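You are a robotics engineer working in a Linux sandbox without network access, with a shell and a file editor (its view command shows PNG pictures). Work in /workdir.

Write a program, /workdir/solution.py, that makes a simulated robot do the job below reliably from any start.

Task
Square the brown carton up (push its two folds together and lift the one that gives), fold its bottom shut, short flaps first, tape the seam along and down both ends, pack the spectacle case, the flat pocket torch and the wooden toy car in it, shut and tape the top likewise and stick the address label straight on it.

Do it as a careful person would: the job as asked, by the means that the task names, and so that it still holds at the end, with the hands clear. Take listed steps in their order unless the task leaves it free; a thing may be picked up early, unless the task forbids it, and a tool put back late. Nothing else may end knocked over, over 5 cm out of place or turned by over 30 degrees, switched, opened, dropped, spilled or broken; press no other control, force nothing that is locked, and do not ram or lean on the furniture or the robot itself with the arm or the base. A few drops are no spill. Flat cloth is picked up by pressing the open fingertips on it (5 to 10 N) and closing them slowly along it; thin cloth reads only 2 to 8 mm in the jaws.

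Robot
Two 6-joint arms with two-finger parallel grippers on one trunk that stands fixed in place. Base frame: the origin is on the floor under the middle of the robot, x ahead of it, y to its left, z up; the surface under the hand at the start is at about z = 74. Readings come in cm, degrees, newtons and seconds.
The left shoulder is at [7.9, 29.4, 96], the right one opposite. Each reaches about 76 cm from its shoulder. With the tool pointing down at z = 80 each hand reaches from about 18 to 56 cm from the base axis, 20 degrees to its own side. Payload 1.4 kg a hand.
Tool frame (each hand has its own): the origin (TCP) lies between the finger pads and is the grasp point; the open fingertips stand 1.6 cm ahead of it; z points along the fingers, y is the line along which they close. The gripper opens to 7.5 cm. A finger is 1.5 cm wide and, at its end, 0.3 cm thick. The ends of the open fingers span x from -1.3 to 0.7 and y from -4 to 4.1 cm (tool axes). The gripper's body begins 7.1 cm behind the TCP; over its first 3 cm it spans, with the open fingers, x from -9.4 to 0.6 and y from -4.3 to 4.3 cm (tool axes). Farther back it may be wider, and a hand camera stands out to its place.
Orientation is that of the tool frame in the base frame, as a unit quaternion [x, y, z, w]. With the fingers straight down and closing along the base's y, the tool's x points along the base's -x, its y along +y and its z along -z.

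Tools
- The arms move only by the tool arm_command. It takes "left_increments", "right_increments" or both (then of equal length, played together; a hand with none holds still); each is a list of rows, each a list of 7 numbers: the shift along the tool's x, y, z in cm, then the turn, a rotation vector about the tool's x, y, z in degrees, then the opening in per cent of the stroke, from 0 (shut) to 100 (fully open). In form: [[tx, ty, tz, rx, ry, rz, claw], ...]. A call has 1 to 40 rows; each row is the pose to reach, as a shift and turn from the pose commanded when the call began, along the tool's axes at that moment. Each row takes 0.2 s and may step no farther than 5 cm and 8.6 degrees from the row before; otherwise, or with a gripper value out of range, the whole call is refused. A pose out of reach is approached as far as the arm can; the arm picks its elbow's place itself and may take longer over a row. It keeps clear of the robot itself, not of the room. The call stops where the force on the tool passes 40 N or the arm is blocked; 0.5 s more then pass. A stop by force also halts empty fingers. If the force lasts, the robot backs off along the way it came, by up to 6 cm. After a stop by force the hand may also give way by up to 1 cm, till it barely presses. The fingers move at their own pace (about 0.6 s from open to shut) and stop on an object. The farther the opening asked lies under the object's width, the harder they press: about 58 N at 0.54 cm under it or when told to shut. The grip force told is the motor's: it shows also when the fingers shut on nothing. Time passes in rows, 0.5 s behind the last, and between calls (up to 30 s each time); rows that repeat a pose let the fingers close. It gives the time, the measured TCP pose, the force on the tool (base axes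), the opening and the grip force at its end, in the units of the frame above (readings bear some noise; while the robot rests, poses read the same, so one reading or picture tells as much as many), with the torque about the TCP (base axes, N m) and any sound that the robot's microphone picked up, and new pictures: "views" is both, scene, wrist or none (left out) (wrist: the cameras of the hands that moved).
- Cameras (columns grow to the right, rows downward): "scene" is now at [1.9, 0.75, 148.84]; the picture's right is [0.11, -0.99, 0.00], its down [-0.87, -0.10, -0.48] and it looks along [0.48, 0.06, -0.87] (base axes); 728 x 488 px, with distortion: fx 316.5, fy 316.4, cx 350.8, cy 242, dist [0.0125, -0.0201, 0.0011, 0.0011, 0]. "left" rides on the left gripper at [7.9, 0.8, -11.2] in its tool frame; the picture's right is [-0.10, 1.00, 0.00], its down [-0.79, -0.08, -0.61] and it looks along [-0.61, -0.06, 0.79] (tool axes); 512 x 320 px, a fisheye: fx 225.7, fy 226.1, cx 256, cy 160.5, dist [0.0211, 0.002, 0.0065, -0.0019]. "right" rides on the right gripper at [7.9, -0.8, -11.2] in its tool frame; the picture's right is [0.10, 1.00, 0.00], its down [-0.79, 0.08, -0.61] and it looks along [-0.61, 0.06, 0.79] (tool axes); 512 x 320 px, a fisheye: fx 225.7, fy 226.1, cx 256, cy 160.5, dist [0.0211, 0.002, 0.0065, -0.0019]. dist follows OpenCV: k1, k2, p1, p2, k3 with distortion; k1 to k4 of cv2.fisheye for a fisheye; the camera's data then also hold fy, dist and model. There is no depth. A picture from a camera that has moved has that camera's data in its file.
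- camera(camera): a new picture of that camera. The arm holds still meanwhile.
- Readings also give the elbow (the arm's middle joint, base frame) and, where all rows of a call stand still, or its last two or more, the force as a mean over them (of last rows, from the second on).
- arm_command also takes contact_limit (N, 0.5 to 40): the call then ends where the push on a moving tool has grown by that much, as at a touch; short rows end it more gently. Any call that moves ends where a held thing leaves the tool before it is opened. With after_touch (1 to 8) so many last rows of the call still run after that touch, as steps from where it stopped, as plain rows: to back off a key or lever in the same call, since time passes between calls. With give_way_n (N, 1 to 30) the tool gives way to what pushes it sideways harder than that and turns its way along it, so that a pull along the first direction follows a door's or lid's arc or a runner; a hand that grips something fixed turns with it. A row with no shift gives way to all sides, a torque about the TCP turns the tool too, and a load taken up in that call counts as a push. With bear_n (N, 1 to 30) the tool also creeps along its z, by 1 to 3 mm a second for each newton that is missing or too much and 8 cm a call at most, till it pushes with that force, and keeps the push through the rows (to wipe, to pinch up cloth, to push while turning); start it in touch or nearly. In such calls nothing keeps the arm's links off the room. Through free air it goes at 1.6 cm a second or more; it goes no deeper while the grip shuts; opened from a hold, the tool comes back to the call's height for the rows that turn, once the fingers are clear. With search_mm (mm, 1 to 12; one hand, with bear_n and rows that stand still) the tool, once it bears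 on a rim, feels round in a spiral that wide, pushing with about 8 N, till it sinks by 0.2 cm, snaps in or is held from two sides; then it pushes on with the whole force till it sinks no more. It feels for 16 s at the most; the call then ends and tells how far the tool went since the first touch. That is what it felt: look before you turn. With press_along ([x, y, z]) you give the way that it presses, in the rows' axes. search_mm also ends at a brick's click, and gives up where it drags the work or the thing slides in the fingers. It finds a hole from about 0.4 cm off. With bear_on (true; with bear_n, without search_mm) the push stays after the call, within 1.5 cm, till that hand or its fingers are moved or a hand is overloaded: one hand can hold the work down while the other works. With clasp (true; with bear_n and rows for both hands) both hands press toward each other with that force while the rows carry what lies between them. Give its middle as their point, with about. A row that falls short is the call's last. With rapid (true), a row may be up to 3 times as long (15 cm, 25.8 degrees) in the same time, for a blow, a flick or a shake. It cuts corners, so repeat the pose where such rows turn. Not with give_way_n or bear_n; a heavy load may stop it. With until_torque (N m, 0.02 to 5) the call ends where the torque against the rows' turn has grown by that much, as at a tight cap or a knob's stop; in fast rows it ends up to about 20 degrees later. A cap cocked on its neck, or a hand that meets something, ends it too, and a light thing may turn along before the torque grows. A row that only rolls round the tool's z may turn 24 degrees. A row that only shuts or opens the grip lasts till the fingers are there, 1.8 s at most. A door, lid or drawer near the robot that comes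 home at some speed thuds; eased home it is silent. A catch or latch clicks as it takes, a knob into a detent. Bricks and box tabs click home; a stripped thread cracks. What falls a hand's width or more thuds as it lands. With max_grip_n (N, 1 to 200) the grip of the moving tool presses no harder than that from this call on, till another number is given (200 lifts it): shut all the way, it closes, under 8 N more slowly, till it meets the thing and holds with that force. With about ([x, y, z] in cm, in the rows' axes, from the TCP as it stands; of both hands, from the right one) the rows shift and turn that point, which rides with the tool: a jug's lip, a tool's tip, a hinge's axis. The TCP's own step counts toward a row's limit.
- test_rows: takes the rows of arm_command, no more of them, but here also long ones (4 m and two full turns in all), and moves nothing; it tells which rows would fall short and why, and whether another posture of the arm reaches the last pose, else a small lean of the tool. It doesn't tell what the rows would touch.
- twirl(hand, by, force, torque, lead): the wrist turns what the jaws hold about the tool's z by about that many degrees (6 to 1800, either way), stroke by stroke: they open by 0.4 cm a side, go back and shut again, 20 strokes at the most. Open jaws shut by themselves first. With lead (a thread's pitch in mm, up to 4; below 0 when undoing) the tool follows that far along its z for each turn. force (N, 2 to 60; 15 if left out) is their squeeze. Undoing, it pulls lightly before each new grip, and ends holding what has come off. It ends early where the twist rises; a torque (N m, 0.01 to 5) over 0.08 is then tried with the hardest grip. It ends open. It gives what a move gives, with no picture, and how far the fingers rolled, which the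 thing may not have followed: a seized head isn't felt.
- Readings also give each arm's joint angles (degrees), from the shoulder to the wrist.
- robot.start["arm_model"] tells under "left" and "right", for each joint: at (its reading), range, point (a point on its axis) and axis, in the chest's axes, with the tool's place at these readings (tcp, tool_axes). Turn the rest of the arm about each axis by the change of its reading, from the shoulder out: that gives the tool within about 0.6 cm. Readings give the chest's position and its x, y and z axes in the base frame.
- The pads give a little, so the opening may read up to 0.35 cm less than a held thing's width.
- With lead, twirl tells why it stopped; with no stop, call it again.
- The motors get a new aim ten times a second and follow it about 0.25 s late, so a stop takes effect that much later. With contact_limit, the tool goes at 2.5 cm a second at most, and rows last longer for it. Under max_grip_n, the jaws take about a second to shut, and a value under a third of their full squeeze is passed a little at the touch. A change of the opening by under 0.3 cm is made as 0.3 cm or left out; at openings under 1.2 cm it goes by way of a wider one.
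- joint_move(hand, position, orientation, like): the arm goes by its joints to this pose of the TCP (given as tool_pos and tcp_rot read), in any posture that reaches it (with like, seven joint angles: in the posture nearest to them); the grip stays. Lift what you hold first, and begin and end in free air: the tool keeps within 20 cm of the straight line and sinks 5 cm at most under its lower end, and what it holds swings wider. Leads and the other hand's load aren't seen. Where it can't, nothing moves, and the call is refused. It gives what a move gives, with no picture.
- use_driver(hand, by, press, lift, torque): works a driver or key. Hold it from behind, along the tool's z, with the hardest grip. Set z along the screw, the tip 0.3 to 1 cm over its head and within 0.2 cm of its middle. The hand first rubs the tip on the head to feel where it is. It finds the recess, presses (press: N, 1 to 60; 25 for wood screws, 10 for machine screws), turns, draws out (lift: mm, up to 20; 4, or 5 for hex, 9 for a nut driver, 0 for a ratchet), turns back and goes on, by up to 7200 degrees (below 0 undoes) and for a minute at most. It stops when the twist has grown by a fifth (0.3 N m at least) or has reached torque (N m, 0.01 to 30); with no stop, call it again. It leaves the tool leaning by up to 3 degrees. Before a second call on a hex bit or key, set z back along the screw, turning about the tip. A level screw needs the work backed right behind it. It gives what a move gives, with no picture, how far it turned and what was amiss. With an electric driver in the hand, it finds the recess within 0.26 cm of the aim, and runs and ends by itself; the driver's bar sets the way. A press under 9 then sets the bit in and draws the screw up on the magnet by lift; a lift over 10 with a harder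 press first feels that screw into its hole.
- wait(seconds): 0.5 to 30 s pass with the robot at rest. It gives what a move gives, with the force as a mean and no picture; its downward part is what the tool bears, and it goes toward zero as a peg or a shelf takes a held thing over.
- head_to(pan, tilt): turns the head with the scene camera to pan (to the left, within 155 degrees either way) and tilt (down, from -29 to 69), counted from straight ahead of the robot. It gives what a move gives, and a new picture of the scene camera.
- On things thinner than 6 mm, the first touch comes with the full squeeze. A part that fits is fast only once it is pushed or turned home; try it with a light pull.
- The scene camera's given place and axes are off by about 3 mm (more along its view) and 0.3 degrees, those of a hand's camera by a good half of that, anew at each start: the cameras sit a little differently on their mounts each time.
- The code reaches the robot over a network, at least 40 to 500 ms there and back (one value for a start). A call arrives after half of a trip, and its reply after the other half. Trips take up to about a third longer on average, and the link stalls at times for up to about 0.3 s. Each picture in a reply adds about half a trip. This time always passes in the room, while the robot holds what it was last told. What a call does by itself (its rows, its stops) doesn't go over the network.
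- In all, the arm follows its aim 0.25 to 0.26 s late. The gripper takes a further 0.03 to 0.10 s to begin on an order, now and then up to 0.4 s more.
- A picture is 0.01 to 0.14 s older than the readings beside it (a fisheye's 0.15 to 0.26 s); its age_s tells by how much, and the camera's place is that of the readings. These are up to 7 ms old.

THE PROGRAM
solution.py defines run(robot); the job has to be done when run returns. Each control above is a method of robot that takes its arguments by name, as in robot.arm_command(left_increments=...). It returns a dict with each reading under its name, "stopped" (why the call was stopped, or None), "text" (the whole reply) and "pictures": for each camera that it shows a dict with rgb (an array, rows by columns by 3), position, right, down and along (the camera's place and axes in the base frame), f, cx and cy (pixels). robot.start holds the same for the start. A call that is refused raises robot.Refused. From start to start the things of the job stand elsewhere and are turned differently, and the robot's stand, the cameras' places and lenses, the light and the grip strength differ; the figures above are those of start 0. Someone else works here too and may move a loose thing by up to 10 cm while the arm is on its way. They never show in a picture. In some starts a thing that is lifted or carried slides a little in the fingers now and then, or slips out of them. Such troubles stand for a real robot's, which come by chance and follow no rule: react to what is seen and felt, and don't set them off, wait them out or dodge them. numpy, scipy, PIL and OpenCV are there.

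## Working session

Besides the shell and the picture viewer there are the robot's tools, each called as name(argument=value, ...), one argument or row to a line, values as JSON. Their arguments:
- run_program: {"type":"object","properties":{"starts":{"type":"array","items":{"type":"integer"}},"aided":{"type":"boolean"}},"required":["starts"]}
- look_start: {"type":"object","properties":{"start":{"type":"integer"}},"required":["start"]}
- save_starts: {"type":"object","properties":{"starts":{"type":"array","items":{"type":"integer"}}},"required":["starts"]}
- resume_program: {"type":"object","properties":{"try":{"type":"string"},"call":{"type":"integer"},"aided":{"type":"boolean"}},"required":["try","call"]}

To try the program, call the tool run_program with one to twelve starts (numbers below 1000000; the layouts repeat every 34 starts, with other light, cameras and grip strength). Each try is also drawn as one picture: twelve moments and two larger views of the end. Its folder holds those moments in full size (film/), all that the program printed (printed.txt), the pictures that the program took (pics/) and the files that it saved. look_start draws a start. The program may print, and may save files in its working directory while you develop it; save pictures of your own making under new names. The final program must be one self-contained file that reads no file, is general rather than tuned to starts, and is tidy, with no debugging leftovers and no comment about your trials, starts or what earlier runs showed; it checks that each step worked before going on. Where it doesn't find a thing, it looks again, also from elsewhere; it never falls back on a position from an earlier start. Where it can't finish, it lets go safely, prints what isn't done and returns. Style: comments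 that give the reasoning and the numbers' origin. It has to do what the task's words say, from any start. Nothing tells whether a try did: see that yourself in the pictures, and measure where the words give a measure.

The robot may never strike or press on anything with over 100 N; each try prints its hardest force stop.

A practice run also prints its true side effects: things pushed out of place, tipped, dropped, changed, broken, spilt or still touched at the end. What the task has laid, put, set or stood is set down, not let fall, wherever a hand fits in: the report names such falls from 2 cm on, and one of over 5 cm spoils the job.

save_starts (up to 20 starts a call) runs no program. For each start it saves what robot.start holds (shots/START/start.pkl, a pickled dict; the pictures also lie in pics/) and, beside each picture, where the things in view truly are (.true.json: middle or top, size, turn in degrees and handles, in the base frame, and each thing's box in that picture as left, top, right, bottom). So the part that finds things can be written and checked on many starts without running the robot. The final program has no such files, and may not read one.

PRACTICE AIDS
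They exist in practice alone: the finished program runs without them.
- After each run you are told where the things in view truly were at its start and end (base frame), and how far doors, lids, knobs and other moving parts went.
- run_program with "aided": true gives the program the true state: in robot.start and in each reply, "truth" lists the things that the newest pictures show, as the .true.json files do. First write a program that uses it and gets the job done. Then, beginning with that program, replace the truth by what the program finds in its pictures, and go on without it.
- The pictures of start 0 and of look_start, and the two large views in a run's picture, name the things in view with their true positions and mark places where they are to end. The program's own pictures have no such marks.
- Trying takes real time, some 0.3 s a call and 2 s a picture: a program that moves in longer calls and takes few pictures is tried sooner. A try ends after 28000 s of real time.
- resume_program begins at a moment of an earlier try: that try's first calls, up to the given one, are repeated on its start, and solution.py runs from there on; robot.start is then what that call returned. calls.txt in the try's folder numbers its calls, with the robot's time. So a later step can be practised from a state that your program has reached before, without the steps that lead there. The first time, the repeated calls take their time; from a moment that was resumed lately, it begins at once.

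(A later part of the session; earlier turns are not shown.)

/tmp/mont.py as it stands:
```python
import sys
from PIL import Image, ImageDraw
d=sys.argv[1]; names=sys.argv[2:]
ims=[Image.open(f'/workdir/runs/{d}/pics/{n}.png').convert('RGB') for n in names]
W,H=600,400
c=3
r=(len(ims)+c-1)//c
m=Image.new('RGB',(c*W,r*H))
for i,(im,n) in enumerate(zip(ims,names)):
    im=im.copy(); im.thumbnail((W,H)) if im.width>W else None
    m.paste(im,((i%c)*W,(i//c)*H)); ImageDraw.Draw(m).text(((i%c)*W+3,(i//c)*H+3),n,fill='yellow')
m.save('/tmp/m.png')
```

View /workdir/runs/101_start277/film.png

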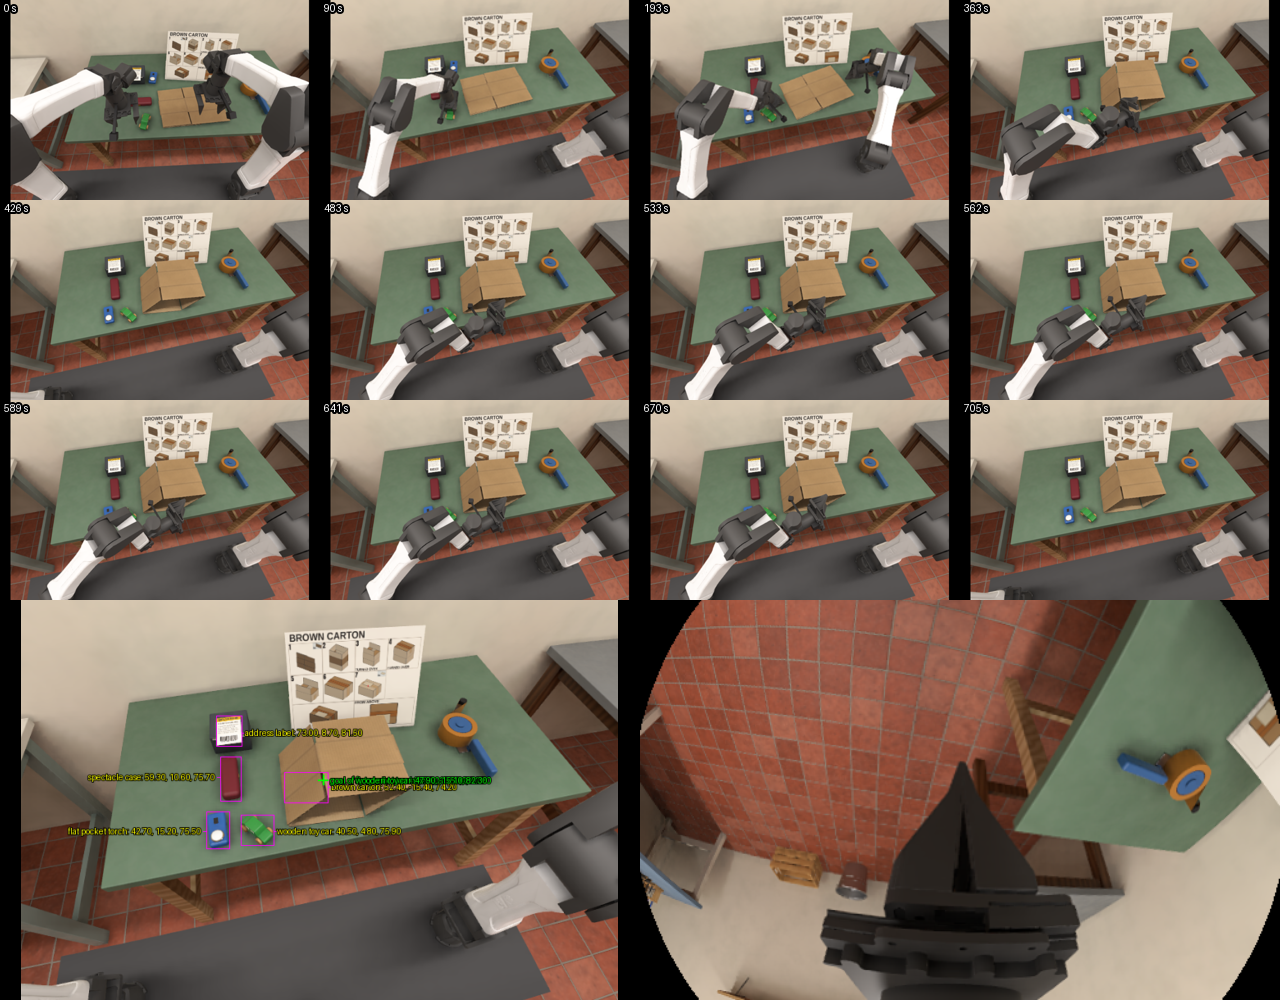

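View /workdir/runs/101_start281/film.png

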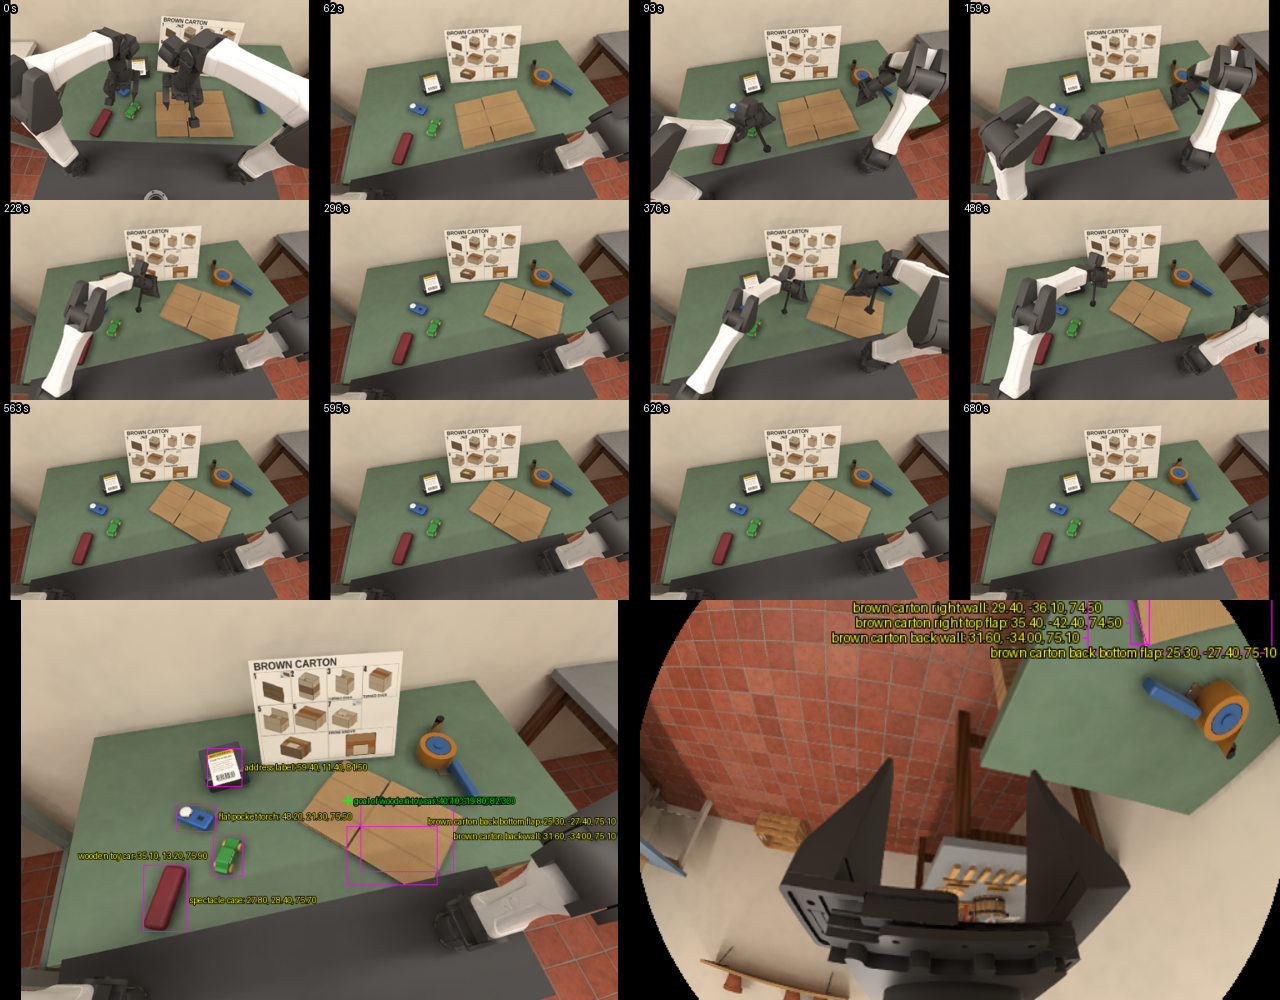

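```bash
cd /workdir && cat src/steps3.py src/steps7.py; ls runs/101_start281/pics | grep png | tr '\n' ' '; echo; ls runs/101_start277/pics | grep png | tr '\n' ' '
```

```text
# ---------------------------------------------------------------- forming the carton
# Angle of the short walls and the squeeze (N) at it, which falls as the walls get a lever. Past 100 degrees a wall
# would meet the left hand.
SQUEEZE = [(2, 24), (4, 24), (7, 23), (15, 16), (22, 12), (35, 8), (50, 6), (70, 4), (90, 4), (102, 4)]
SPRUNG = 45  # about where the walls spring back to
OUTWARD = {"left": -1, "right": 1}


def on_its_side(flat, shear):
    """The flat carton with its short walls raised, on the long wall that was under."""
    right = flat[:3, 0]
    T = pose(flat[:3, 3] + (cos(shear) - 1) * WIDTH / 2 * right, frame(cross(right, Z), x=right))
    return Carton(T, shear).resting()


def at_fold(hand, flat, slope, angle=2, force=0.0, outside=0.0, height=0.7):
    """The closed finger ends against a fold, pressing toward the other one. The right fold rises with the angle.

    The hand's slope is its tilt away from the carton, its lean toward the robot, a half turn or none, and how much nearer
    to the robot than the fold's middle it is. A leaning hand rolls, so that the lowest corner of its finger ends leads.
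    """
    tilt, lean, roll, nearer = slope
    out = OUTWARD[hand] * flat[:3, 0]
    middle = flat[:3, 3] - nearer * flat[:3, 1] + height * Z
    p = middle + ((LENGTH + WIDTH) / 2 + outside) * out
    push = -force * cos(angle / 2) * out
    if hand == "right":
        p = p + WIDTH * (out * (cos(angle) - cos(2)) + Z * (sin(angle) - sin(2)))
        push = force * unit(middle - (LENGTH + WIDTH) / 2 * out - p)
    else:
        p = p + np.clip(angle - 50, 0, 40) / 80 * Z
        tilt += max(0, angle - 100 + 0.75 * (90 - 2 * tilt)) * 0.4
    R = frame(-Z * cos(tilt) - out * sin(tilt), x=-flat[:3, 1]) @ rot(Z, roll + OUTWARD[hand] * min(lean, 20))
    return loaded(hand, tip_at(p, rot(flat[:3, 0], lean) @ R), (push, p))


def hardest(hand, flat, slope):
    """The hardest squeeze that a hand can give. The robot takes an arm for blocked if a joint lags by over 22 degrees."""
    resting, pressing = (solve(hand, at_fold(hand, flat, slope, 2, force))[0] for force in (0, 20))
    return 20 * 19.5 / np.abs(pressing - resting).max()


def folds_plan(job, stages, skip=()):
    """Slopes with which both hands can follow the carton through stages of its flat place, the angle and the force.

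    If they only slide it, the hands may stand more upright, and they may be at the flaps' edges too.
    """
    def way(hand, tilt, lean, roll, nearer):
        slope = tilt, lean, roll, nearer
        if lean and roll or opens and hardest(hand, stages[0][0], slope) < 25:
            return None
        if all(solve(hand, at_fold(hand, flat, slope, *stage))[1] > 2 for flat, *stage in stages):
            beside = at_fold(hand, stages[0][0], slope, outside=2.8)
            return [shifted(beside, HOVER * Z), beside] + [at_fold(hand, flat, slope, angle) for flat, angle, _ in stages]

    def cost(tilt, lean, roll, nearer):
        # At a lean of 50 degrees the hand's camera is as low as the finger ends.
        return 0.04 * abs(tilt - tilts[0]) + 0.015 * lean + 0.06 * max(0, lean - 40) + 0.3 * nearer / places[-1]

    opens = stages[-1][1] > 2
    tilts, places = ((28, 20, 36), (0, 3)) if opens else ((15, 25, 35), (0, 5, 10))
    best = Plan(-99.0, None, None)
    for nearer in places:
        if best.score < 0.8:
            plan = job.choose_both(way, [tilts, range(0, 51, 10), (0, 180), [nearer]], opening=0, enough=2.0, cost=cost,
                                   skip=["carton", *skip])
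            best = max(best, plan, key=lambda entry: entry.score)
    return best


def feel_table(job, plan):
    """Brings the finger ends down beside the folds and gives the height that they read on the table."""
    flat = job.places["carton"]
    for hand in HANDS:
        job.opening[hand] = 0
        job.travel(hand, shifted(plan.way[hand][0], Z))
    sight = job.look()
    if not job.review(sight) or not job.find("carton", sight) or differ(job.places["carton"], flat, 1.2, 4):
        raise Missed("something has moved")
    job.put("carton", flat)
    # The finger ends can be 2 cm higher or lower than they read.
    job.glide(**{h: [job.ahead(h, shifted(plan.way[h][1], 1.8 * Z))] for h in HANDS}, step=1)
    felt = {h: tip[2] - TABLE for h, tip in job.feel(HANDS, -Z, farthest=5.2).items()}
    if max(felt.values()) > 2.6:
        job.missed += [plan.way[h][1] for h in HANDS if felt[h] > 2.6]
        raise Missed("a hand does not get down to the table")
    return felt


class Squeeze:
    """Both hands on the folds of the flat carton.

    Pushed at its outer corners the carton is at dead centre, and only a push at the creases between the two layers opens
    it. These lie 0.35 and 0.9 cm over the table. So the hands' height is put right again and again as the wrists bend.
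    """

    def __init__(self, job, plan, heights):
        self.job, self.slopes, self.flat, self.angle = job, plan.choice, job.places["carton"], 2
        felt = feel_table(job, plan)
        # A leaning hand that drags on the table digs in, so the hands keep above it till they have met the folds.
        job.glide(**{h: [shifted(job.aim[h], Z)] for h in HANDS})
        self.height = {h: felt[h] + max(above, 0.35) for h, above in zip(HANDS, heights)}
        self.outside, self.lift = dict.fromkeys(HANDS, 2.2), dict.fromkeys(HANDS, 0.3)
        self.level(0)
        # The joints' friction alone may hold the hands a centimetre back.
        touching = np.clip(self.slack() - 0.8, -2.0, -1.1)
        # The command for a push lies higher than the fold, so the hands must touch before they push. Each may be
        # nearly 3 cm farther out than it reads.
        for outside in np.arange(1.9, -4, -0.45):
            self.outside = dict.fromkeys(HANDS, outside)
            self.level(0, 0.8)
            if self.slack() < touching:
                self.outside = {h: outside + self.behind(h) for h in HANDS}
                self.height = {h: felt[h] + above for h, above in zip(HANDS, heights)}
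                return
        raise Stopped("the fingers do not meet the folds")

    def unloaded(self, hand):
        return apply(at_fold(hand, self.flat, self.slopes[hand], self.angle, 0, self.outside[hand], self.height[hand]), TIP)

    def behind(self, hand):
        return OUTWARD[hand] * self.flat[:3, 0] @ (self.job.tip(hand) - self.unloaded(hand))

    def slack(self):
        """How much nearer to each other the finger ends are than they should be."""
        return -sum(map(self.behind, HANDS))

    def follow(self, stages, **options):
        # Each newton bends the hand down by 0.013 cm more than it reads.
        self.job.glide(**{h: [at_fold(h, self.flat, self.slopes[h], angle, force, self.outside[h],
                                      self.height[h] + self.lift[h] + 0.013 * force) for angle, force in stages]
                          for h in HANDS}, **options)
        self.angle = stages[-1][0]

    def level(self, force, share=1.0):
        self.follow([(self.angle, force)], step=0.7)
        for h in HANDS:
            self.lift[h] += np.clip(share * (self.unloaded(h)[2] + 0.013 * force - self.job.tip(h)[2]), -0.4, 0.4)

    def hold(self, force):
        self.level(force)
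        if self.slack() > 1 + force / 12:
            raise Stopped("a finger has slid over its fold")

    def carry(self, goal, force, up):
        """Takes the carton to another place, so far above the table."""
        self.height = {h: z + up for h, z in self.height.items()}
        for self.flat in [self.flat] * (up > 0) + slide_way(self.flat, goal):
            self.job.put("carton", self.flat)
            self.hold(force)
        self.height = {h: z - up for h, z in self.height.items()}


def leave_folds(job, flat):
    """Outward and up. Far out, or next to the feeder, the hands come nearer as they rise."""
    def way(hand, out, nearer):
        return [shifted(job.at(hand), out * OUTWARD[hand] * flat[:3, 0] + up * (Z - nearer * X)) for up in (1.5, 4, 7)]

    job.glide(**{h: job.choose(h, partial(way, h), [(3, 1.5), (0, 0.3, 0.7)], lambda out, nearer: 0.5 * (3 - out) + nearer,
                               opening=0, skip=["carton"]).way for h in HANDS})


def slide_way(flat, goal, count=0):
    return [blend(flat, goal, t) for t in np.linspace(0, 1, count or 1 + steps(flat, goal, 2.5, 5))]


def sliding(flat, goal):
    return [(place, 2, 5) for place in slide_way(flat, goal, 4)]


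def opening(flat, goal):
    return ([(flat, *SQUEEZE[0])] + [(place, *SQUEEZE[3]) for place in slide_way(flat, goal, 3)]
            + [(goal, *stage) for stage in SQUEEZE[6::3]] + [(goal, 80, 4), (goal, SPRUNG, 0)])


def slide_carton(job, goal):
    """Slides the flat carton between the finger ends, which just clear the table."""
    plan = feasible(folds_plan(job, sliding(job.places["carton"], goal)), "slide the carton")
    squeeze = Squeeze(job, plan, (0.35, 0.6))
    squeeze.carry(goal, 3.5, 0)
    squeeze.level(0)


def open_carton(job, goal, height, harder):
    """Squeezes the two folds together and lifts the right one on its arc. Once the folds have opened a little they are
    grooves that hold the finger ends, and the carton can be carried by them to where it is wanted next."""
    flat = job.places["carton"]
    squeeze = Squeeze(job, feasible(folds_plan(job, opening(flat, goal)), "reach the carton's folds"), (0.15, height))
    limit = min(31, *[hardest(hand, flat, slope) for hand, slope in squeeze.slopes.items()])
    stages = [(angle, min(limit, force * harder)) for angle, force in SQUEEZE]
    for share in (0.3, 0.55, 0.8, 1):
        squeeze.hold(share * stages[0][1])
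    squeeze.follow(stages[:4], step=1)
    if differ(flat, goal, 1, 3):
        squeeze.carry(goal, stages[3][1], 1.0)
    squeeze.follow(stages[3:7], step=1)
    # At 50 degrees, a carton that has come up flat keeps the hands 3.7 cm farther apart.
    if squeeze.slack() < -1.5:
        return squeeze.follow([(35, 6), (20, 6), (7, 6), (2, 5), (2, 0)], step=1)
    squeeze.follow(SQUEEZE[7:], step=1)
    job.call("wait", seconds=8)
    squeeze.follow([(90, 3), (75, 2)], step=1.5)
    # The wall may come to rest early, so the right finger leaves the arc before it could bear down on it.
    for stage in (60, 1), (SPRUNG, 0):
        squeeze.outside["right"] += 1.2
        squeeze.follow([stage], step=1.5, contact_limit=15)


def choose_places(job):
    """Where to leave the opened carton for standing it up, and whether to slide it there before opening it.

    The nearer it has to lie to the robot, the more it must be turned to the left hand, which takes it by a flap.
    The loose things are taken to be away, and the room that all this takes is reserved.
    """
    def goals():
        yield flat
        grid = [lying(x, y, yaw) for x, y, yaw in itertools.product(range(35, 51, 3), range(-42, -1, 4), range(-130, -69, 10))
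                if yaw < -100 + 4 * (x - 39)]
        good = lying(48, -20, -85), lying(41, -30, -120)
        yield from sorted(grid, key=lambda T: min((0.6 * vec(*gap(T, flat)) + gap(T, G)) @ vec(1, 0.3) for G in good))
        # In a tight spot, the best place of the grid is improved by small steps.
        for step in [sign * step for step in np.diag([1, 2, 4]) for sign in (1, -1)] * 3:
            if best[1] is not None and best[0] < 0:
                yield lying(*vec(*best[1][:2, 3], bearing(best[1][:3, 0])) + step)

    flat, fixed, best = job.places["carton"], job.others("carton", *LOOSE), (-99, None)
    for goal in goals():
        free = 2 if goal is flat else room(filled(KINDS["carton"].blocks(goal)), fixed)
        if free < max(0.3, best[0] + 0.7):
            continue
        cartons = carton_way(job, on_its_side(goal, SPRUNG), LOOSE)
        stand = stand_plan(job, cartons, LOOSE)
        for slide in (False, True)[:1 + (goal is not flat)]:
            score, ways = min(free - 0.7, stand.score + 0.5), [("left", stand.way)]
            for stages in [opening(goal, goal), sliding(flat, goal)] if slide else [opening(flat, goal)]:
                if score > best[0]:
                    plan = folds_plan(job, stages, LOOSE)
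                    score, ways = min(score, plan.score + 1 - 0.6 * slide), ways + list((plan.way or {}).items())
            if score > best[0]:
                best = (score, goal, slide, cartons, ways)
            if best[0] > 0.8:
                break
        if best[0] > 0.8:
            break
    if best[1] is None:
        raise Failed("found no place to open the carton")
    _, goal, slide, cartons, ways = best
    swept = [KINDS["carton"].blocks(T) for T in slide_way(flat, goal)] + [carton.blocks() for carton in cartons]
    job.reserve(np.vstack([*map(filled, swept), *(b for hand, way in ways for b in job.shapes(hand, way, 0))]))
    return goal, slide


def has_opened(job):
    """Looks whether the carton is a lying tube or still flat."""
    flat = job.places["carton"]
    if job.see_carton(on_its_side(flat, 25), shear=23) and job.carton.shear > 18:
        return True
    job.put("carton", flat)
    job.search("carton")
    return False


def square_up(job):
    """If the carton stays flat, the right hand meets its fold higher next time and squeezes harder. If it slides over the
    fold, it meets it lower. The two steps differ, so that no height comes twice."""
    height, harder, planned_for = 1.1, 1.1, None
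    for _ in range(16):
        if planned_for is None or differ(job.places["carton"], planned_for, 1, 3):
            planned_for, (goal, slide) = job.places["carton"], choose_places(job)
        if make_room(job):
            continue
        try:
            if slide:
                slide_carton(job, goal)
            else:
                open_carton(job, goal, height, harder)
                height, harder = height + 0.11, min(1.3, harder + 0.1)
        except Missed:
            job.search("carton", *LOOSE)
            continue
        except Stopped:
            height = max(0.7, height - 0.15)
        leave_folds(job, job.places["carton"])
        if has_opened(job):
            return job.reserve()
    raise Failed("the carton did not open")


def see_again(job, shear=0, tilt=0):
    if not job.see_carton(job.carton, shear, tilt):
        raise Failed("lost sight of the carton")
    return job.carton


def still_there(job, shear=0):
    before = job.carton
    return not differ(see_again(job, shear).T, before.T, 1.5, 5)


def again_if_missed(step):
    """Repeats a step if the carton turns out to be elsewhere before the hand has done anything to it."""
    def repeated(job, *args):
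        for _ in range(4):
            try:
                return step(job, *args)
            except Missed:
                pass
        return step(job, *args)
    return repeated


def arrive(job, hand, opening, way, shear=0):
    """Brings a hand to the beginning of a way. The last centimetres are in line with it, as far as there is room, for the
    fingers' wide sides hang lower than their ends."""
< truncated lines 317-426 >
...p(job, "left", OPEN, feasible(plan, "stand the carton up").way[:3], 6 * (job.carton.lower is not None))
    try:
        job.move("left", *plan.way[4:], step=1.5, turn=4, hold=1)
    except Stopped:
        # It has come to lie or to stand somewhere on its way.
        job.blocks["carton"] += cartons[-1].hull()
        job.jaws("left", 3.5)
        job.back_off("left")
        job.park(*HANDS)
        guesses = cartons[0], cartons[-1], cartons[-1].moved(yaw=-25), cartons[0].moved(yaw=25)
        if not job.carton.soft:
            see_which(job, *guesses)
        elif not any(job.see_carton(guess, 15) for guess in guesses):
            raise Failed("lost sight of the carton")
        raise Missed("the carton slips out of the fingers")
    # If the pinch is nearer to the flap's edge than meant, the hand now bears on the carton.
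    job.move("left", shifted(job.aim["left"], max(0, (job.at("left") - job.aim["left"])[2, 3]) * Z))
    job.put_carton(cartons[-1].folded(1, -0.35 * plan.choice[0]))


LONG_FLAP = {"left": 1, "right": 3}  # the far one and the near one
TIPPED = 4  # a crease is stiffer than the carton is heavy, so one pinch holds it about so many degrees off upright
SPREAD = -38  # a long flap that is bent out so far springs back to about -17 degrees


def off_flap(job, hand, k):
    """Opens a pinch and leaves over the flap's edge."""
    job.jaws(hand, 3.5)
    job.move(hand, shifted(job.aim[hand], 5.5 * job.carton.hinge(k)[:3, 2]))


@again_if_missed
def take_long_flap(job, hand, cartons):
    """A hand takes its long flap from above, on its own half, with a grip that it can keep through these poses of the
    carton. If the other hand holds its flap, it is taken to go along."""
    k, mate, cartons = LONG_FLAP[hand], other(hand), [job.carton] * 2 + cartons
    mates = job.pinching(mate) and job.shapes(mate, holding(job, mate, cartons))

    def way(*choice):
        held = [c.hinge(k) @ pinch(*choice) for c in cartons]
        return [shifted(held[0], 5 * Z)] + held[1:]

    plan = feasible(job.choose(hand, way, [(4, 6, 8), range(-75, 46, 15), (1, -1)], skip=["carton"], mates=mates,
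                               opening=[OPEN] * 2 + [2] * (len(cartons) - 2), work=[c.blocks() for c in cartons],
                               cost=lambda along, slant, flip: 0.1 * (8 - along) + 0.01 * abs(slant + 15)), "take a long flap")
    grasp_flap(job, hand, OPEN, plan.way[:2])


def holding(job, hand, cartons, k=None):
    """The poses of a hand that keeps its pinch on a long flap through these poses of the carton."""
    k = k or LONG_FLAP[hand]
    return [carton.hinge(k) @ inv(job.carton.hinge(k)) @ job.aim[hand] for carton in cartons]


def take_both_flaps(job, cartons):
    """The left hand keeps the pinch that it has, if that will do."""
    if job.pinching("left") and job.rate("left", holding(job, "left", cartons), 1, ["carton"]) < 0:
        take_long_flap(job, "right", cartons[:0])
        off_flap(job, "left", 1)
    for hand in HANDS:
        if not job.pinching(hand):
            take_long_flap(job, hand, cartons)


def lead_by_flaps(job, cartons, **options):
    job.glide(**{hand: holding(job, hand, cartons) for hand in HANDS}, step=1, **options)
    job.put_carton(cartons[-1])


def off_both_flaps(job):
    for hand, k in LONG_FLAP.items():
        off_flap(job, hand, k)
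    job.park("left")


def steer(job, hand, shear=0, tilt=0):
    """Slides the held carton back to the bench: each pinch turns it by the few degrees that the hand is off."""
    seen = see_again(job, shear, tilt)
    goal = at_bench(job, seen, seen.shear)
    job.move(hand, goal.T @ inv(seen.T) @ job.aim[hand], step=1, turn=3)
    job.put_carton(goal)


def on_wall(carton, out, point, pitch, inward, roll):
    """The closed finger ends at that point of the wall that faces out. With inward at 90 degrees they would be square to it."""
    along = np.abs(cross(Z, out))
    R = frame(cos(inward) * (cos(pitch) * along - sin(pitch) * Z) - sin(inward) * out, x=-out) @ rot(Z, roll)
    return carton.T @ tip_at(point + out * (vec(LENGTH, WIDTH, 0) / 2 + 0.9), R)


def squeezing(hand, T, push):
    return loaded(hand, T, (push, apply(T, TIP)))


def choose_clasp(job, way, rolls, cost, **rating):
    slopes = [range(0, 91, 15), (25, 30, 35, 45, 55, 65, 75), rolls]
    return job.choose_both(way, slopes, cost=cost, opening=0, enough=2.0, **rating)


def carry_clasped(job, ways, force):
    """Takes the carton between the finger ends along ways that begin and end clear of it. Tells whether it was still there.

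    A stiff hand's push changes by all its size within the error of its place, so the squeeze is put right by its reading.
    """
    def inward(hand, i):
        return unit(apply(ways[other(hand)][i], TIP) - apply(ways[hand][i], TIP))

    def command(hand, i, push, nearer):
        return shifted(squeezing(hand, ways[hand][i], push * inward(hand, i)), nearer * inward(hand, i))

    def squeeze(*stages, hold=0):
        job.glide(**{h: [command(h, *stage) for stage in stages] for h in HANDS}, step=0.7, hold=hold)
        return -np.mean([job.force(h) @ inward(h, 1) for h in HANDS])

    for hand in HANDS:
        job.opening[hand] = 0
        job.travel(hand, ways[hand][0])
    if not still_there(job):
        return False
    give = np.mean([inward(h, 1) @ (apply(command(h, 1, force, 0), TIP) - apply(ways[h][1], TIP)) for h in HANDS]) / force
    free, nearer, last = squeeze((1, 0, -1.3), hold=2), 0.0, len(ways["left"]) - 2
    for _ in range(5):
        lacking = force + free - squeeze((1, force, nearer), hold=2)
        if TRACE: print("   clasp %.1f lacking %.1f nearer %.1f give %.2f" % (free, lacking, nearer, give))
        if lacking < force / 4:
            break
        nearer += np.clip(give * lacking, 0.25, 0.7)
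    squeeze(*[(i, force, nearer) for i in range(2, last + 1)], (last, 0, 0))
    job.glide(**{hand: ways[hand][-1:] for hand in HANDS}, step=1.2)
    return True


def slide_plan(job, aim):
    """The hands take the carton by its ends, or by its long walls where it heads too far forward for that."""
    levels = [c.but(T=pose(c.middle, frame(Z, x=c.seam))) for c in (job.carton, aim)]

    def way(right, hand, *slope):
        out = OUTWARD[hand] * right
        T, there = [on_wall(level, out, 0 * Z, *slope) for level in levels]
        there = tip_at(apply(there, TIP), T[:3, :3])
        before, after = [3 * level.T[:3, :3] @ out for level in levels]
        return [shifted(T, before), T, there, shifted(there, after + 2 * Z)]

    best = Plan(-99.0, None, None)
    for right in (X, -Y) if aim.axis[2] > 0.5 else (X,):
        if best.score < 0:
            plan = choose_clasp(job, partial(way, right), (0, 90, -90, 180), lambda pitch, inward, roll: 0.01 * (75 - inward),
                                work=[job.carton.blocks()] * 2 + [aim.blocks()] * 2, skip=["carton"])
            best = max(best, plan, key=lambda entry: entry.score)
    return best


def slide_to(job, place, shift, turn):
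    """Slides the carton between two finger ends, unless it is within so many centimetres and degrees of the place.

    Where the hands cannot go all the way, a part of it brings the carton to where they can. It lines up with where the
    finger ends truly are, so a further try aims off by as much as the last one missed.
    """
    goal = aim = job.carton.but(T=place).resting()
    for _ in range(5):
        if not differ(job.carton.T, goal.T, shift, turn):
            return
        for share in (1, 0.6, 0.3):
            plan = slide_plan(job, aim.but(T=blend(job.carton.T, aim.T, share)))
            if plan.score > -1.5:
                break
        else:
            return
        if carry_clasped(job, plan.way, 9):
            job.put_carton(goal.but(T=blend(job.carton.T, goal.T, share)))
            missed = wrap(bearing(job.carton.seam) - bearing(see_again(job).seam))
            aim = aim.moved(yaw=np.clip(missed, -8, 8) * (share == 1))


def lead_to_bench(job):
    take_long_flap(job, "left", [at_bench(job, job.carton, job.carton.shear)])
    steer(job, "left")
    off_flap(job, "left", 1)
    job.park("left")
    see_again(job, 8)


def to_bench(job, shift, turn):
    """A clasp would shear the soft tube, so that is led by a flap."""
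    if not job.carton.soft:
        slide_to(job, job.bench, shift, turn)
    elif abs(job.carton.shear - 90) > 12:
        set_square(job)
    elif differ(job.carton.T, at_bench(job, job.carton, 90).T, shift + 1, turn + 3):
        lead_to_bench(job)


def set_square(job):
    """Shears the tube to square by its two long flaps: as far past it as it goes first, since the creases keep only two
    thirds of a bend."""
    if not job.pinching("left"):
        carton = see_again(job, 20)
        take_long_flap(job, "left", [at_bench(job, carton, shear) for shear in (carton.shear, 90, 133)])
    steer(job, "left", 25, TIPPED)
    carton = see_again(job, 10)

    def stages(*shears):
        return [at_bench(job, carton, shear).moved(0.6 * Z - 5 * max(0, -cos(shear)) * job.bench[:3, 0]) for shear in shears]

    take_long_flap(job, "right", stages(carton.shear, 90, 133))
    lead_by_flaps(job, stages(*np.linspace(carton.shear, 133, 9)))
    job.call("wait", seconds=10)
    lead_by_flaps(job, stages(*range(120, 89, -10)) + [at_bench(job, carton, 90).folded(1, 0)], hold=2)
    off_both_flaps(job)
    if abs(see_again(job, 10).shear - 90) > 12:
        raise Failed("the carton does not stay square")


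def spread_long_flaps(job):
    """Bends both long flaps outward, which makes room for the wrist's motor in packing. Pulled apart, they keep the
    carton from tipping."""
    def spread(share):
        return at_bench(job, job.carton, 90).folded(1, share * SPREAD).folded(3, share * SPREAD)

    take_both_flaps(job, [spread(0), spread(1)])
    lead_by_flaps(job, [spread(0.3), spread(0.65), spread(1)], turn=5, hold=8)
    lead_by_flaps(job, [spread(0.45)], turn=5)
    off_both_flaps(job)
    see_again(job)


# ---------------------------------------------------------------- the job
def survey(job):
    job.search(*KINDS)
    job.bench = choose_bench(job)


def form_carton(job):
    if "carton" in job.places:
        square_up(job)
    job.park("right")
    stand_up(job)
    set_square(job)


def drop_flap(job, hand):
    """Opens a pinch on a flap, which springs back halfway. A finger may be under it, so the jaws open only a little."""
    carton = job.carton
    if carton and carton.upper:
        k = min(range(4), key=lambda k: math.dist(job.tip(hand), carton.on_flap(k, carton.upper[k], FLAP / 2)))
        job.carton = carton.folded(k, carton.upper[k] / 2)
    job.jaws(hand, 2.0)


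def free_hands(job):
    """Lets go of the carton, takes the hands away and lays down what they hold. A label stays in the fingers."""
    for hand in HANDS:
        with contextlib.suppress(Stopped):
            if hand in job.held:
                job.move(hand, shifted(job.at(hand), 3 * Z), step=1.2)
            elif job.pinching(hand):
                drop_flap(job, hand)
    for hand in sorted(HANDS, key=lambda h: h in job.held):
        if room(job.body(hand), job.others()) < 0:
            job.back_off(hand)
        if hand in job.held:
            give_up(job, hand)
        job.park(hand)


def take_stock(job):
    """Looks again for all that can have moved."""
    job.reserve()
    if "carton" in job.places:
        has_opened(job)
    elif job.carton.lower is None and job.carton.upper is not None and not job.packed and max(job.carton.upper) < 20:
        upright = at_bench(job, job.carton, 90)
        yaw = bearing(job.carton.seam) - bearing(upright.seam)
        upright = upright.moved((job.carton.middle - upright.middle) * (1, 1, 0), yaw)
        see_which(job, upright, upright.but(T=turned(upright.T, upright.seam, 90, upright.middle)).resting())
    elif job.carton.upper and job.carton.upper[3] > 20:
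        see_long_flaps(job)
    else:
        see_again(job, 20 * job.carton.soft)
    job.search(*[name for name in LOOSE if name not in job.packed])


STEPS = [("find the things", survey), ("square the carton up", form_carton),
         ("fold the bottom shut", shut_end), ("tape the bottom", tape_seam),
         ("turn the carton over", turn_over), ("pack the goods", pack),
         ("fold the top shut", shut_end), ("tape the top", tape_seam),
         ("stick the label on", stick_label)]


def attempt(job, step, tries=5):
    """A step goes on from the state that it finds. So after any trouble it is begun again, with free hands and a new look."""
    for again in range(tries):
        try:
            if again and job.bench is not None:
                free_hands(job)
                take_stock(job)
            step(job)
            return True
        except Exception as trouble:
            print("Trouble:", trouble)
            if TRACE: where(trouble)
    return False


def do_job(job):
    undone = [what for what, _ in itertools.dropwhile(lambda entry: attempt(job, entry[1]), STEPS)]
    attempt(job, free_hands)
    if job.gun_home is not None and not attempt(job, return_gun):
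        undone.append("lay the tape gun back")
    attempt(job, free_hands)
    print("Not done: " + "; ".join(undone) if undone else "The carton is packed, taped and labelled.")
000_left.png 000_right.png 000_scene.png 004_scene.png 007_right.png 024_scene.png 048_scene.png 052_scene.png 056_scene.png 094_scene.png 098_scene.png 102_scene.png 142_scene.png 145_scene.png 149_scene.png 189_scene.png 192_scene.png 196_scene.png 230_scene.png 237_scene.png 238_scene.png 239_scene.png 240_scene.png 241_scene.png 242_scene.png 243_scene.png 244_scene.png 245_scene.png 246_scene.png 247_scene.png 248_scene.png 249_scene.png 250_scene.png 252_right.png 264_scene.png 
000_left.png 000_right.png 000_scene.png 004_scene.png 007_left.png 009_left.png 012_scene.png 015_left.png 017_left.png 019_left.png 022_scene.png 025_left.png 032_scene.png 041_scene.png 044_left.png 053_scene.png 062_scene.png 065_right.png 075_scene.png 077_right.png 085_scene.png 093_scene.png 097_scene.png 148_scene.png 152_scene.png 159_scene.png 162_scene.png 169_scene.png 172_scene.png 179_scene.png 182_scene.png 189_scene.png 192_scene.png 199_scene.png 202_scene.png 203_scene.png 206_scene.png 213_scene.png 216_scene.png 223_scene.png 226_scene.png 233_scene.png 236_scene.png 243_scene.png 246_scene.png 253_scene.png 257_scene.png 258_scene.png 262_scene.png 269_scene.png 272_scene.png 279_scene.png 282_scene.png 289_scene.png 292_scene.png 299_scene.png 302_scene.png 309_scene.png 313_scene.png 314_scene.png 318_scene.png 325_scene.png 328_scene.png 335_scene.png 338_scene.png 345_scene.png 348_scene.png 355_scene.png 358_scene.png 365_scene.png 369_scene.png 370_scene.png 374_scene.png 381_scene.png 384_scene.png 391_scene.png 394_scene.png 401_scene.png 404_scene.png 411_scene.png 414_scene.png 421_scene.png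 
```

```bash
cd /workdir && sed -n '/^def arrive/,/^LONG_FLAP/p' src/steps3.py; python3 /tmp/mont.py 101_start277 148_scene 152_scene 159_scene 162_scene 172_scene 206_scene; cp /tmp/m.png /tmp/m277.png; python3 /tmp/mont.py 101_start281 048_scene 052_scene 056_scene 094_scene 098_scene 102_scene 142_scene 145_scene 149_scene 189_scene 196_scene 230_scene
```

```text
def arrive(job, hand, opening, way, shear=0):
    """Brings a hand to the beginning of a way. The last centimetres are in line with it, as far as there is room, for the
    fingers' wide sides hang lower than their ends."""
    job.opening[hand] = opening
    back = unit(way[0][:3, 3] - way[1][:3, 3])
    rate = partial(job.rate, hand, opening=opening, skip=["carton"], work=[job.walls], mates=[job.body(other(hand))])
    leads = [shifted(way[0], by * back) for by in (6, 4.5, 3, 1.5, 0)]
    job.travel(hand, next(T for T in leads if rate([T]) >= min(1.5, rate(leads[-1:]))))
    job.move(hand, way[0], step=2)
    if not still_there(job, shear):
        raise Missed("the carton does not stay in place")


def grasp_flap(job, hand, opening, way, shear=0):
    """The way's second pose has the jaws round the flap. They shut halfway before they follow the rest of it.

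    The fingers may be nearly 3 cm from their reading, so that one lands on the flap's edge or both end over it. After a
    miss they go deeper, and in turn to either side.
    """
    planned, tries = way[-1], len(job.missed)
    inward = way[1][:3, 1] * np.sign(way[1][:3, 1] @ (job.carton.middle - way[1][:3, 3]))
    deeper = unit(way[1][:3, 3] - way[0][:3, 3])
    way = [shifted(T, (0, 1.8, -1.8)[tries % 3] * inward + 0.6 * (tries > 0) * deeper) for T in way]
    arrive(job, hand, opening, way, shear)
    around, *rest = [job.ahead(hand, T) for T in way[1:]]
    job.move(hand, around, step=1.5)
    if rest:
        job.jaws(hand, opening / 2)
        job.move(hand, *rest, step=1.5)
    job.jaws(hand, 0)
    for _ in range(2):
        if job.width(hand) > 1:
            # The hand is deeper than it reads, and a finger has caught the next flap too.
            job.jaws(hand, job.width(hand) + 0.8)
            job.move(hand, shifted(job.aim[hand], unit(way[0][:3, 3] - way[1][:3, 3])), step=1)
            job.jaws(hand, 0)
    if not job.pinching(hand):
        job.jaws(hand, opening)
        job.move(hand, *way[-2::-1])
        before = job.carton
        moved = see_again(job, 15 * before.soft).T @ inv(before.T)
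        job.missed = [moved @ T for T in job.missed + [planned]]
        raise Missed("cannot get hold of a flap")
    job.missed.clear()


def pinch(along, slant, flip, reach=5.8):
    """The hand on a flap, in the flap's frame. With a slant of 90 it comes along the crease."""
    return pose([along, 0, reach], frame(vec(sin(slant), 0, -cos(slant)), y=flip * Y))


def at_bench(job, carton, shear):
    """The carton on the bench. However it is sheared, its far wall is in the same place."""
    carton = carton.but(T=job.bench, shear=shear)
    return carton.moved((job.bench[:3, 1] - carton.across) * WIDTH / 2).resting()


def carton_way(job, start, skip=()):
    """Poses of the carton from lying to standing on the bench, on the way that keeps farthest from other things."""
    goal = at_bench(job, start, start.shear)
    yaw = wrap(bearing(goal.seam) - bearing(start.seam))
    upright = pose(start.middle, goal.moved(yaw=-yaw).T[:3, :3])

    def way(lift, late_shift, late_turn):
        found = []
        for t in np.linspace(0, 1, 9):
            carton = start.but(T=blend(start.T, upright, min(1, 1.15 * t)))
            carton = carton.moved((goal.middle - start.middle) * t ** late_shift, yaw * t ** late_turn)
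            found.append(carton.resting(lift * min(1, 5 * t, 4 * (1 - t))))
        return found

    best = (-99, None)
    for choice in itertools.product((3, 5.5), (0.6, 1, 2), (0.6, 1, 2)):
        cartons = way(*choice)
        free = room(np.vstack([filled(c.blocks()) for c in cartons[1:-1]]), job.others("carton", *skip) + TRUNK)
        best = max(best, (free, cartons), key=lambda entry: entry[0])
        if free > 1.5:
            break
    return best[1]


def stand_plan(job, cartons, skip=()):
    """The flap bends outward as far as the hand must point down to take it, and keeps a third of that bend. For packing,
    that is room for the wrist.

    The lower finger keeps a centimetre more from the short flap beside it: rising under that, it would shear the tube flat.
    """
    start = cartons[0]

    def way(bend, along, slant, reach):
        grip = pinch(along, slant, -1, reach)
        held = [c.hinge(1, -bend * max(0.35, 1 - i / 3)) @ grip for i, c in enumerate(cartons)]
        level = pose((start.hinge(1, 0) @ grip)[:3, 3], held[0][:3, :3])
        # The tilted jaws have the lower finger farther out, and that is the one that must not miss the flap.
        return [shifted(level, (10.8 - reach) * start.axis), shifted(level, -2.5 * sin(bend) * start.axis), held[0]] + held

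    beside = [Block(start.hinge(2) @ pose(FLAP / 2 * Z), (WIDTH, CARD + 2, FLAP + 2))]
    work = [start.blocks() + beside] * 2 + [start.blocks(held=1) + beside] * 2 + [c.blocks(held=1) for c in cartons[1:]]
    return job.choose("left", way, [range(5, 36, 10), range(1, 8), range(-75, -29, 5), (6.2, 7)], work=work,
                      opening=[OPEN, OPEN, 4] + [1] * len(cartons), skip=["carton", *skip], enough=2.0,
                      cost=lambda bend, along, slant, reach: 0.02 * (bend if start.lower else 25 - min(bend, 25))
                      + 0.08 * max(0, bend - 25) + 0.03 * along + reach - 6.2)


@again_if_missed
def stand_up(job):
    """Takes the lying carton by its upper long flap and stands it on the bench. The left hand keeps hold."""
    if job.carton.axis[2] > 0.5:
        return
    # The way that keeps farthest from the loose things may be out of reach. Room has been made for the other one.
    ways = [carton_way(job, job.carton, skip) for skip in ((), LOOSE)]
    cartons, plan = max(((way, stand_plan(job, way)) for way in ways), key=lambda entry: min(-1, entry[1].score))
    grasp_flap(job, "left", OPEN, feasible(plan, "stand the carton up").way[:3], 6 * (job.carton.lower is not None))
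    try:
        job.move("left", *plan.way[4:], step=1.5, turn=4, hold=1)
    except Stopped:
        # It has come to lie or to stand somewhere on its way.
        job.blocks["carton"] += cartons[-1].hull()
        job.jaws("left", 3.5)
        job.back_off("left")
        job.park(*HANDS)
        guesses = cartons[0], cartons[-1], cartons[-1].moved(yaw=-25), cartons[0].moved(yaw=25)
        if not job.carton.soft:
            see_which(job, *guesses)
        elif not any(job.see_carton(guess, 15) for guess in guesses):
            raise Failed("lost sight of the carton")
        raise Missed("the carton slips out of the fingers")
    # If the pinch is nearer to the flap's edge than meant, the hand now bears on the carton.
    job.move("left", shifted(job.aim["left"], max(0, (job.at("left") - job.aim["left"])[2, 3]) * Z))
    job.put_carton(cartons[-1].folded(1, -0.35 * plan.choice[0]))


LONG_FLAP = {"left": 1, "right": 3}  # the far one and the near one
```

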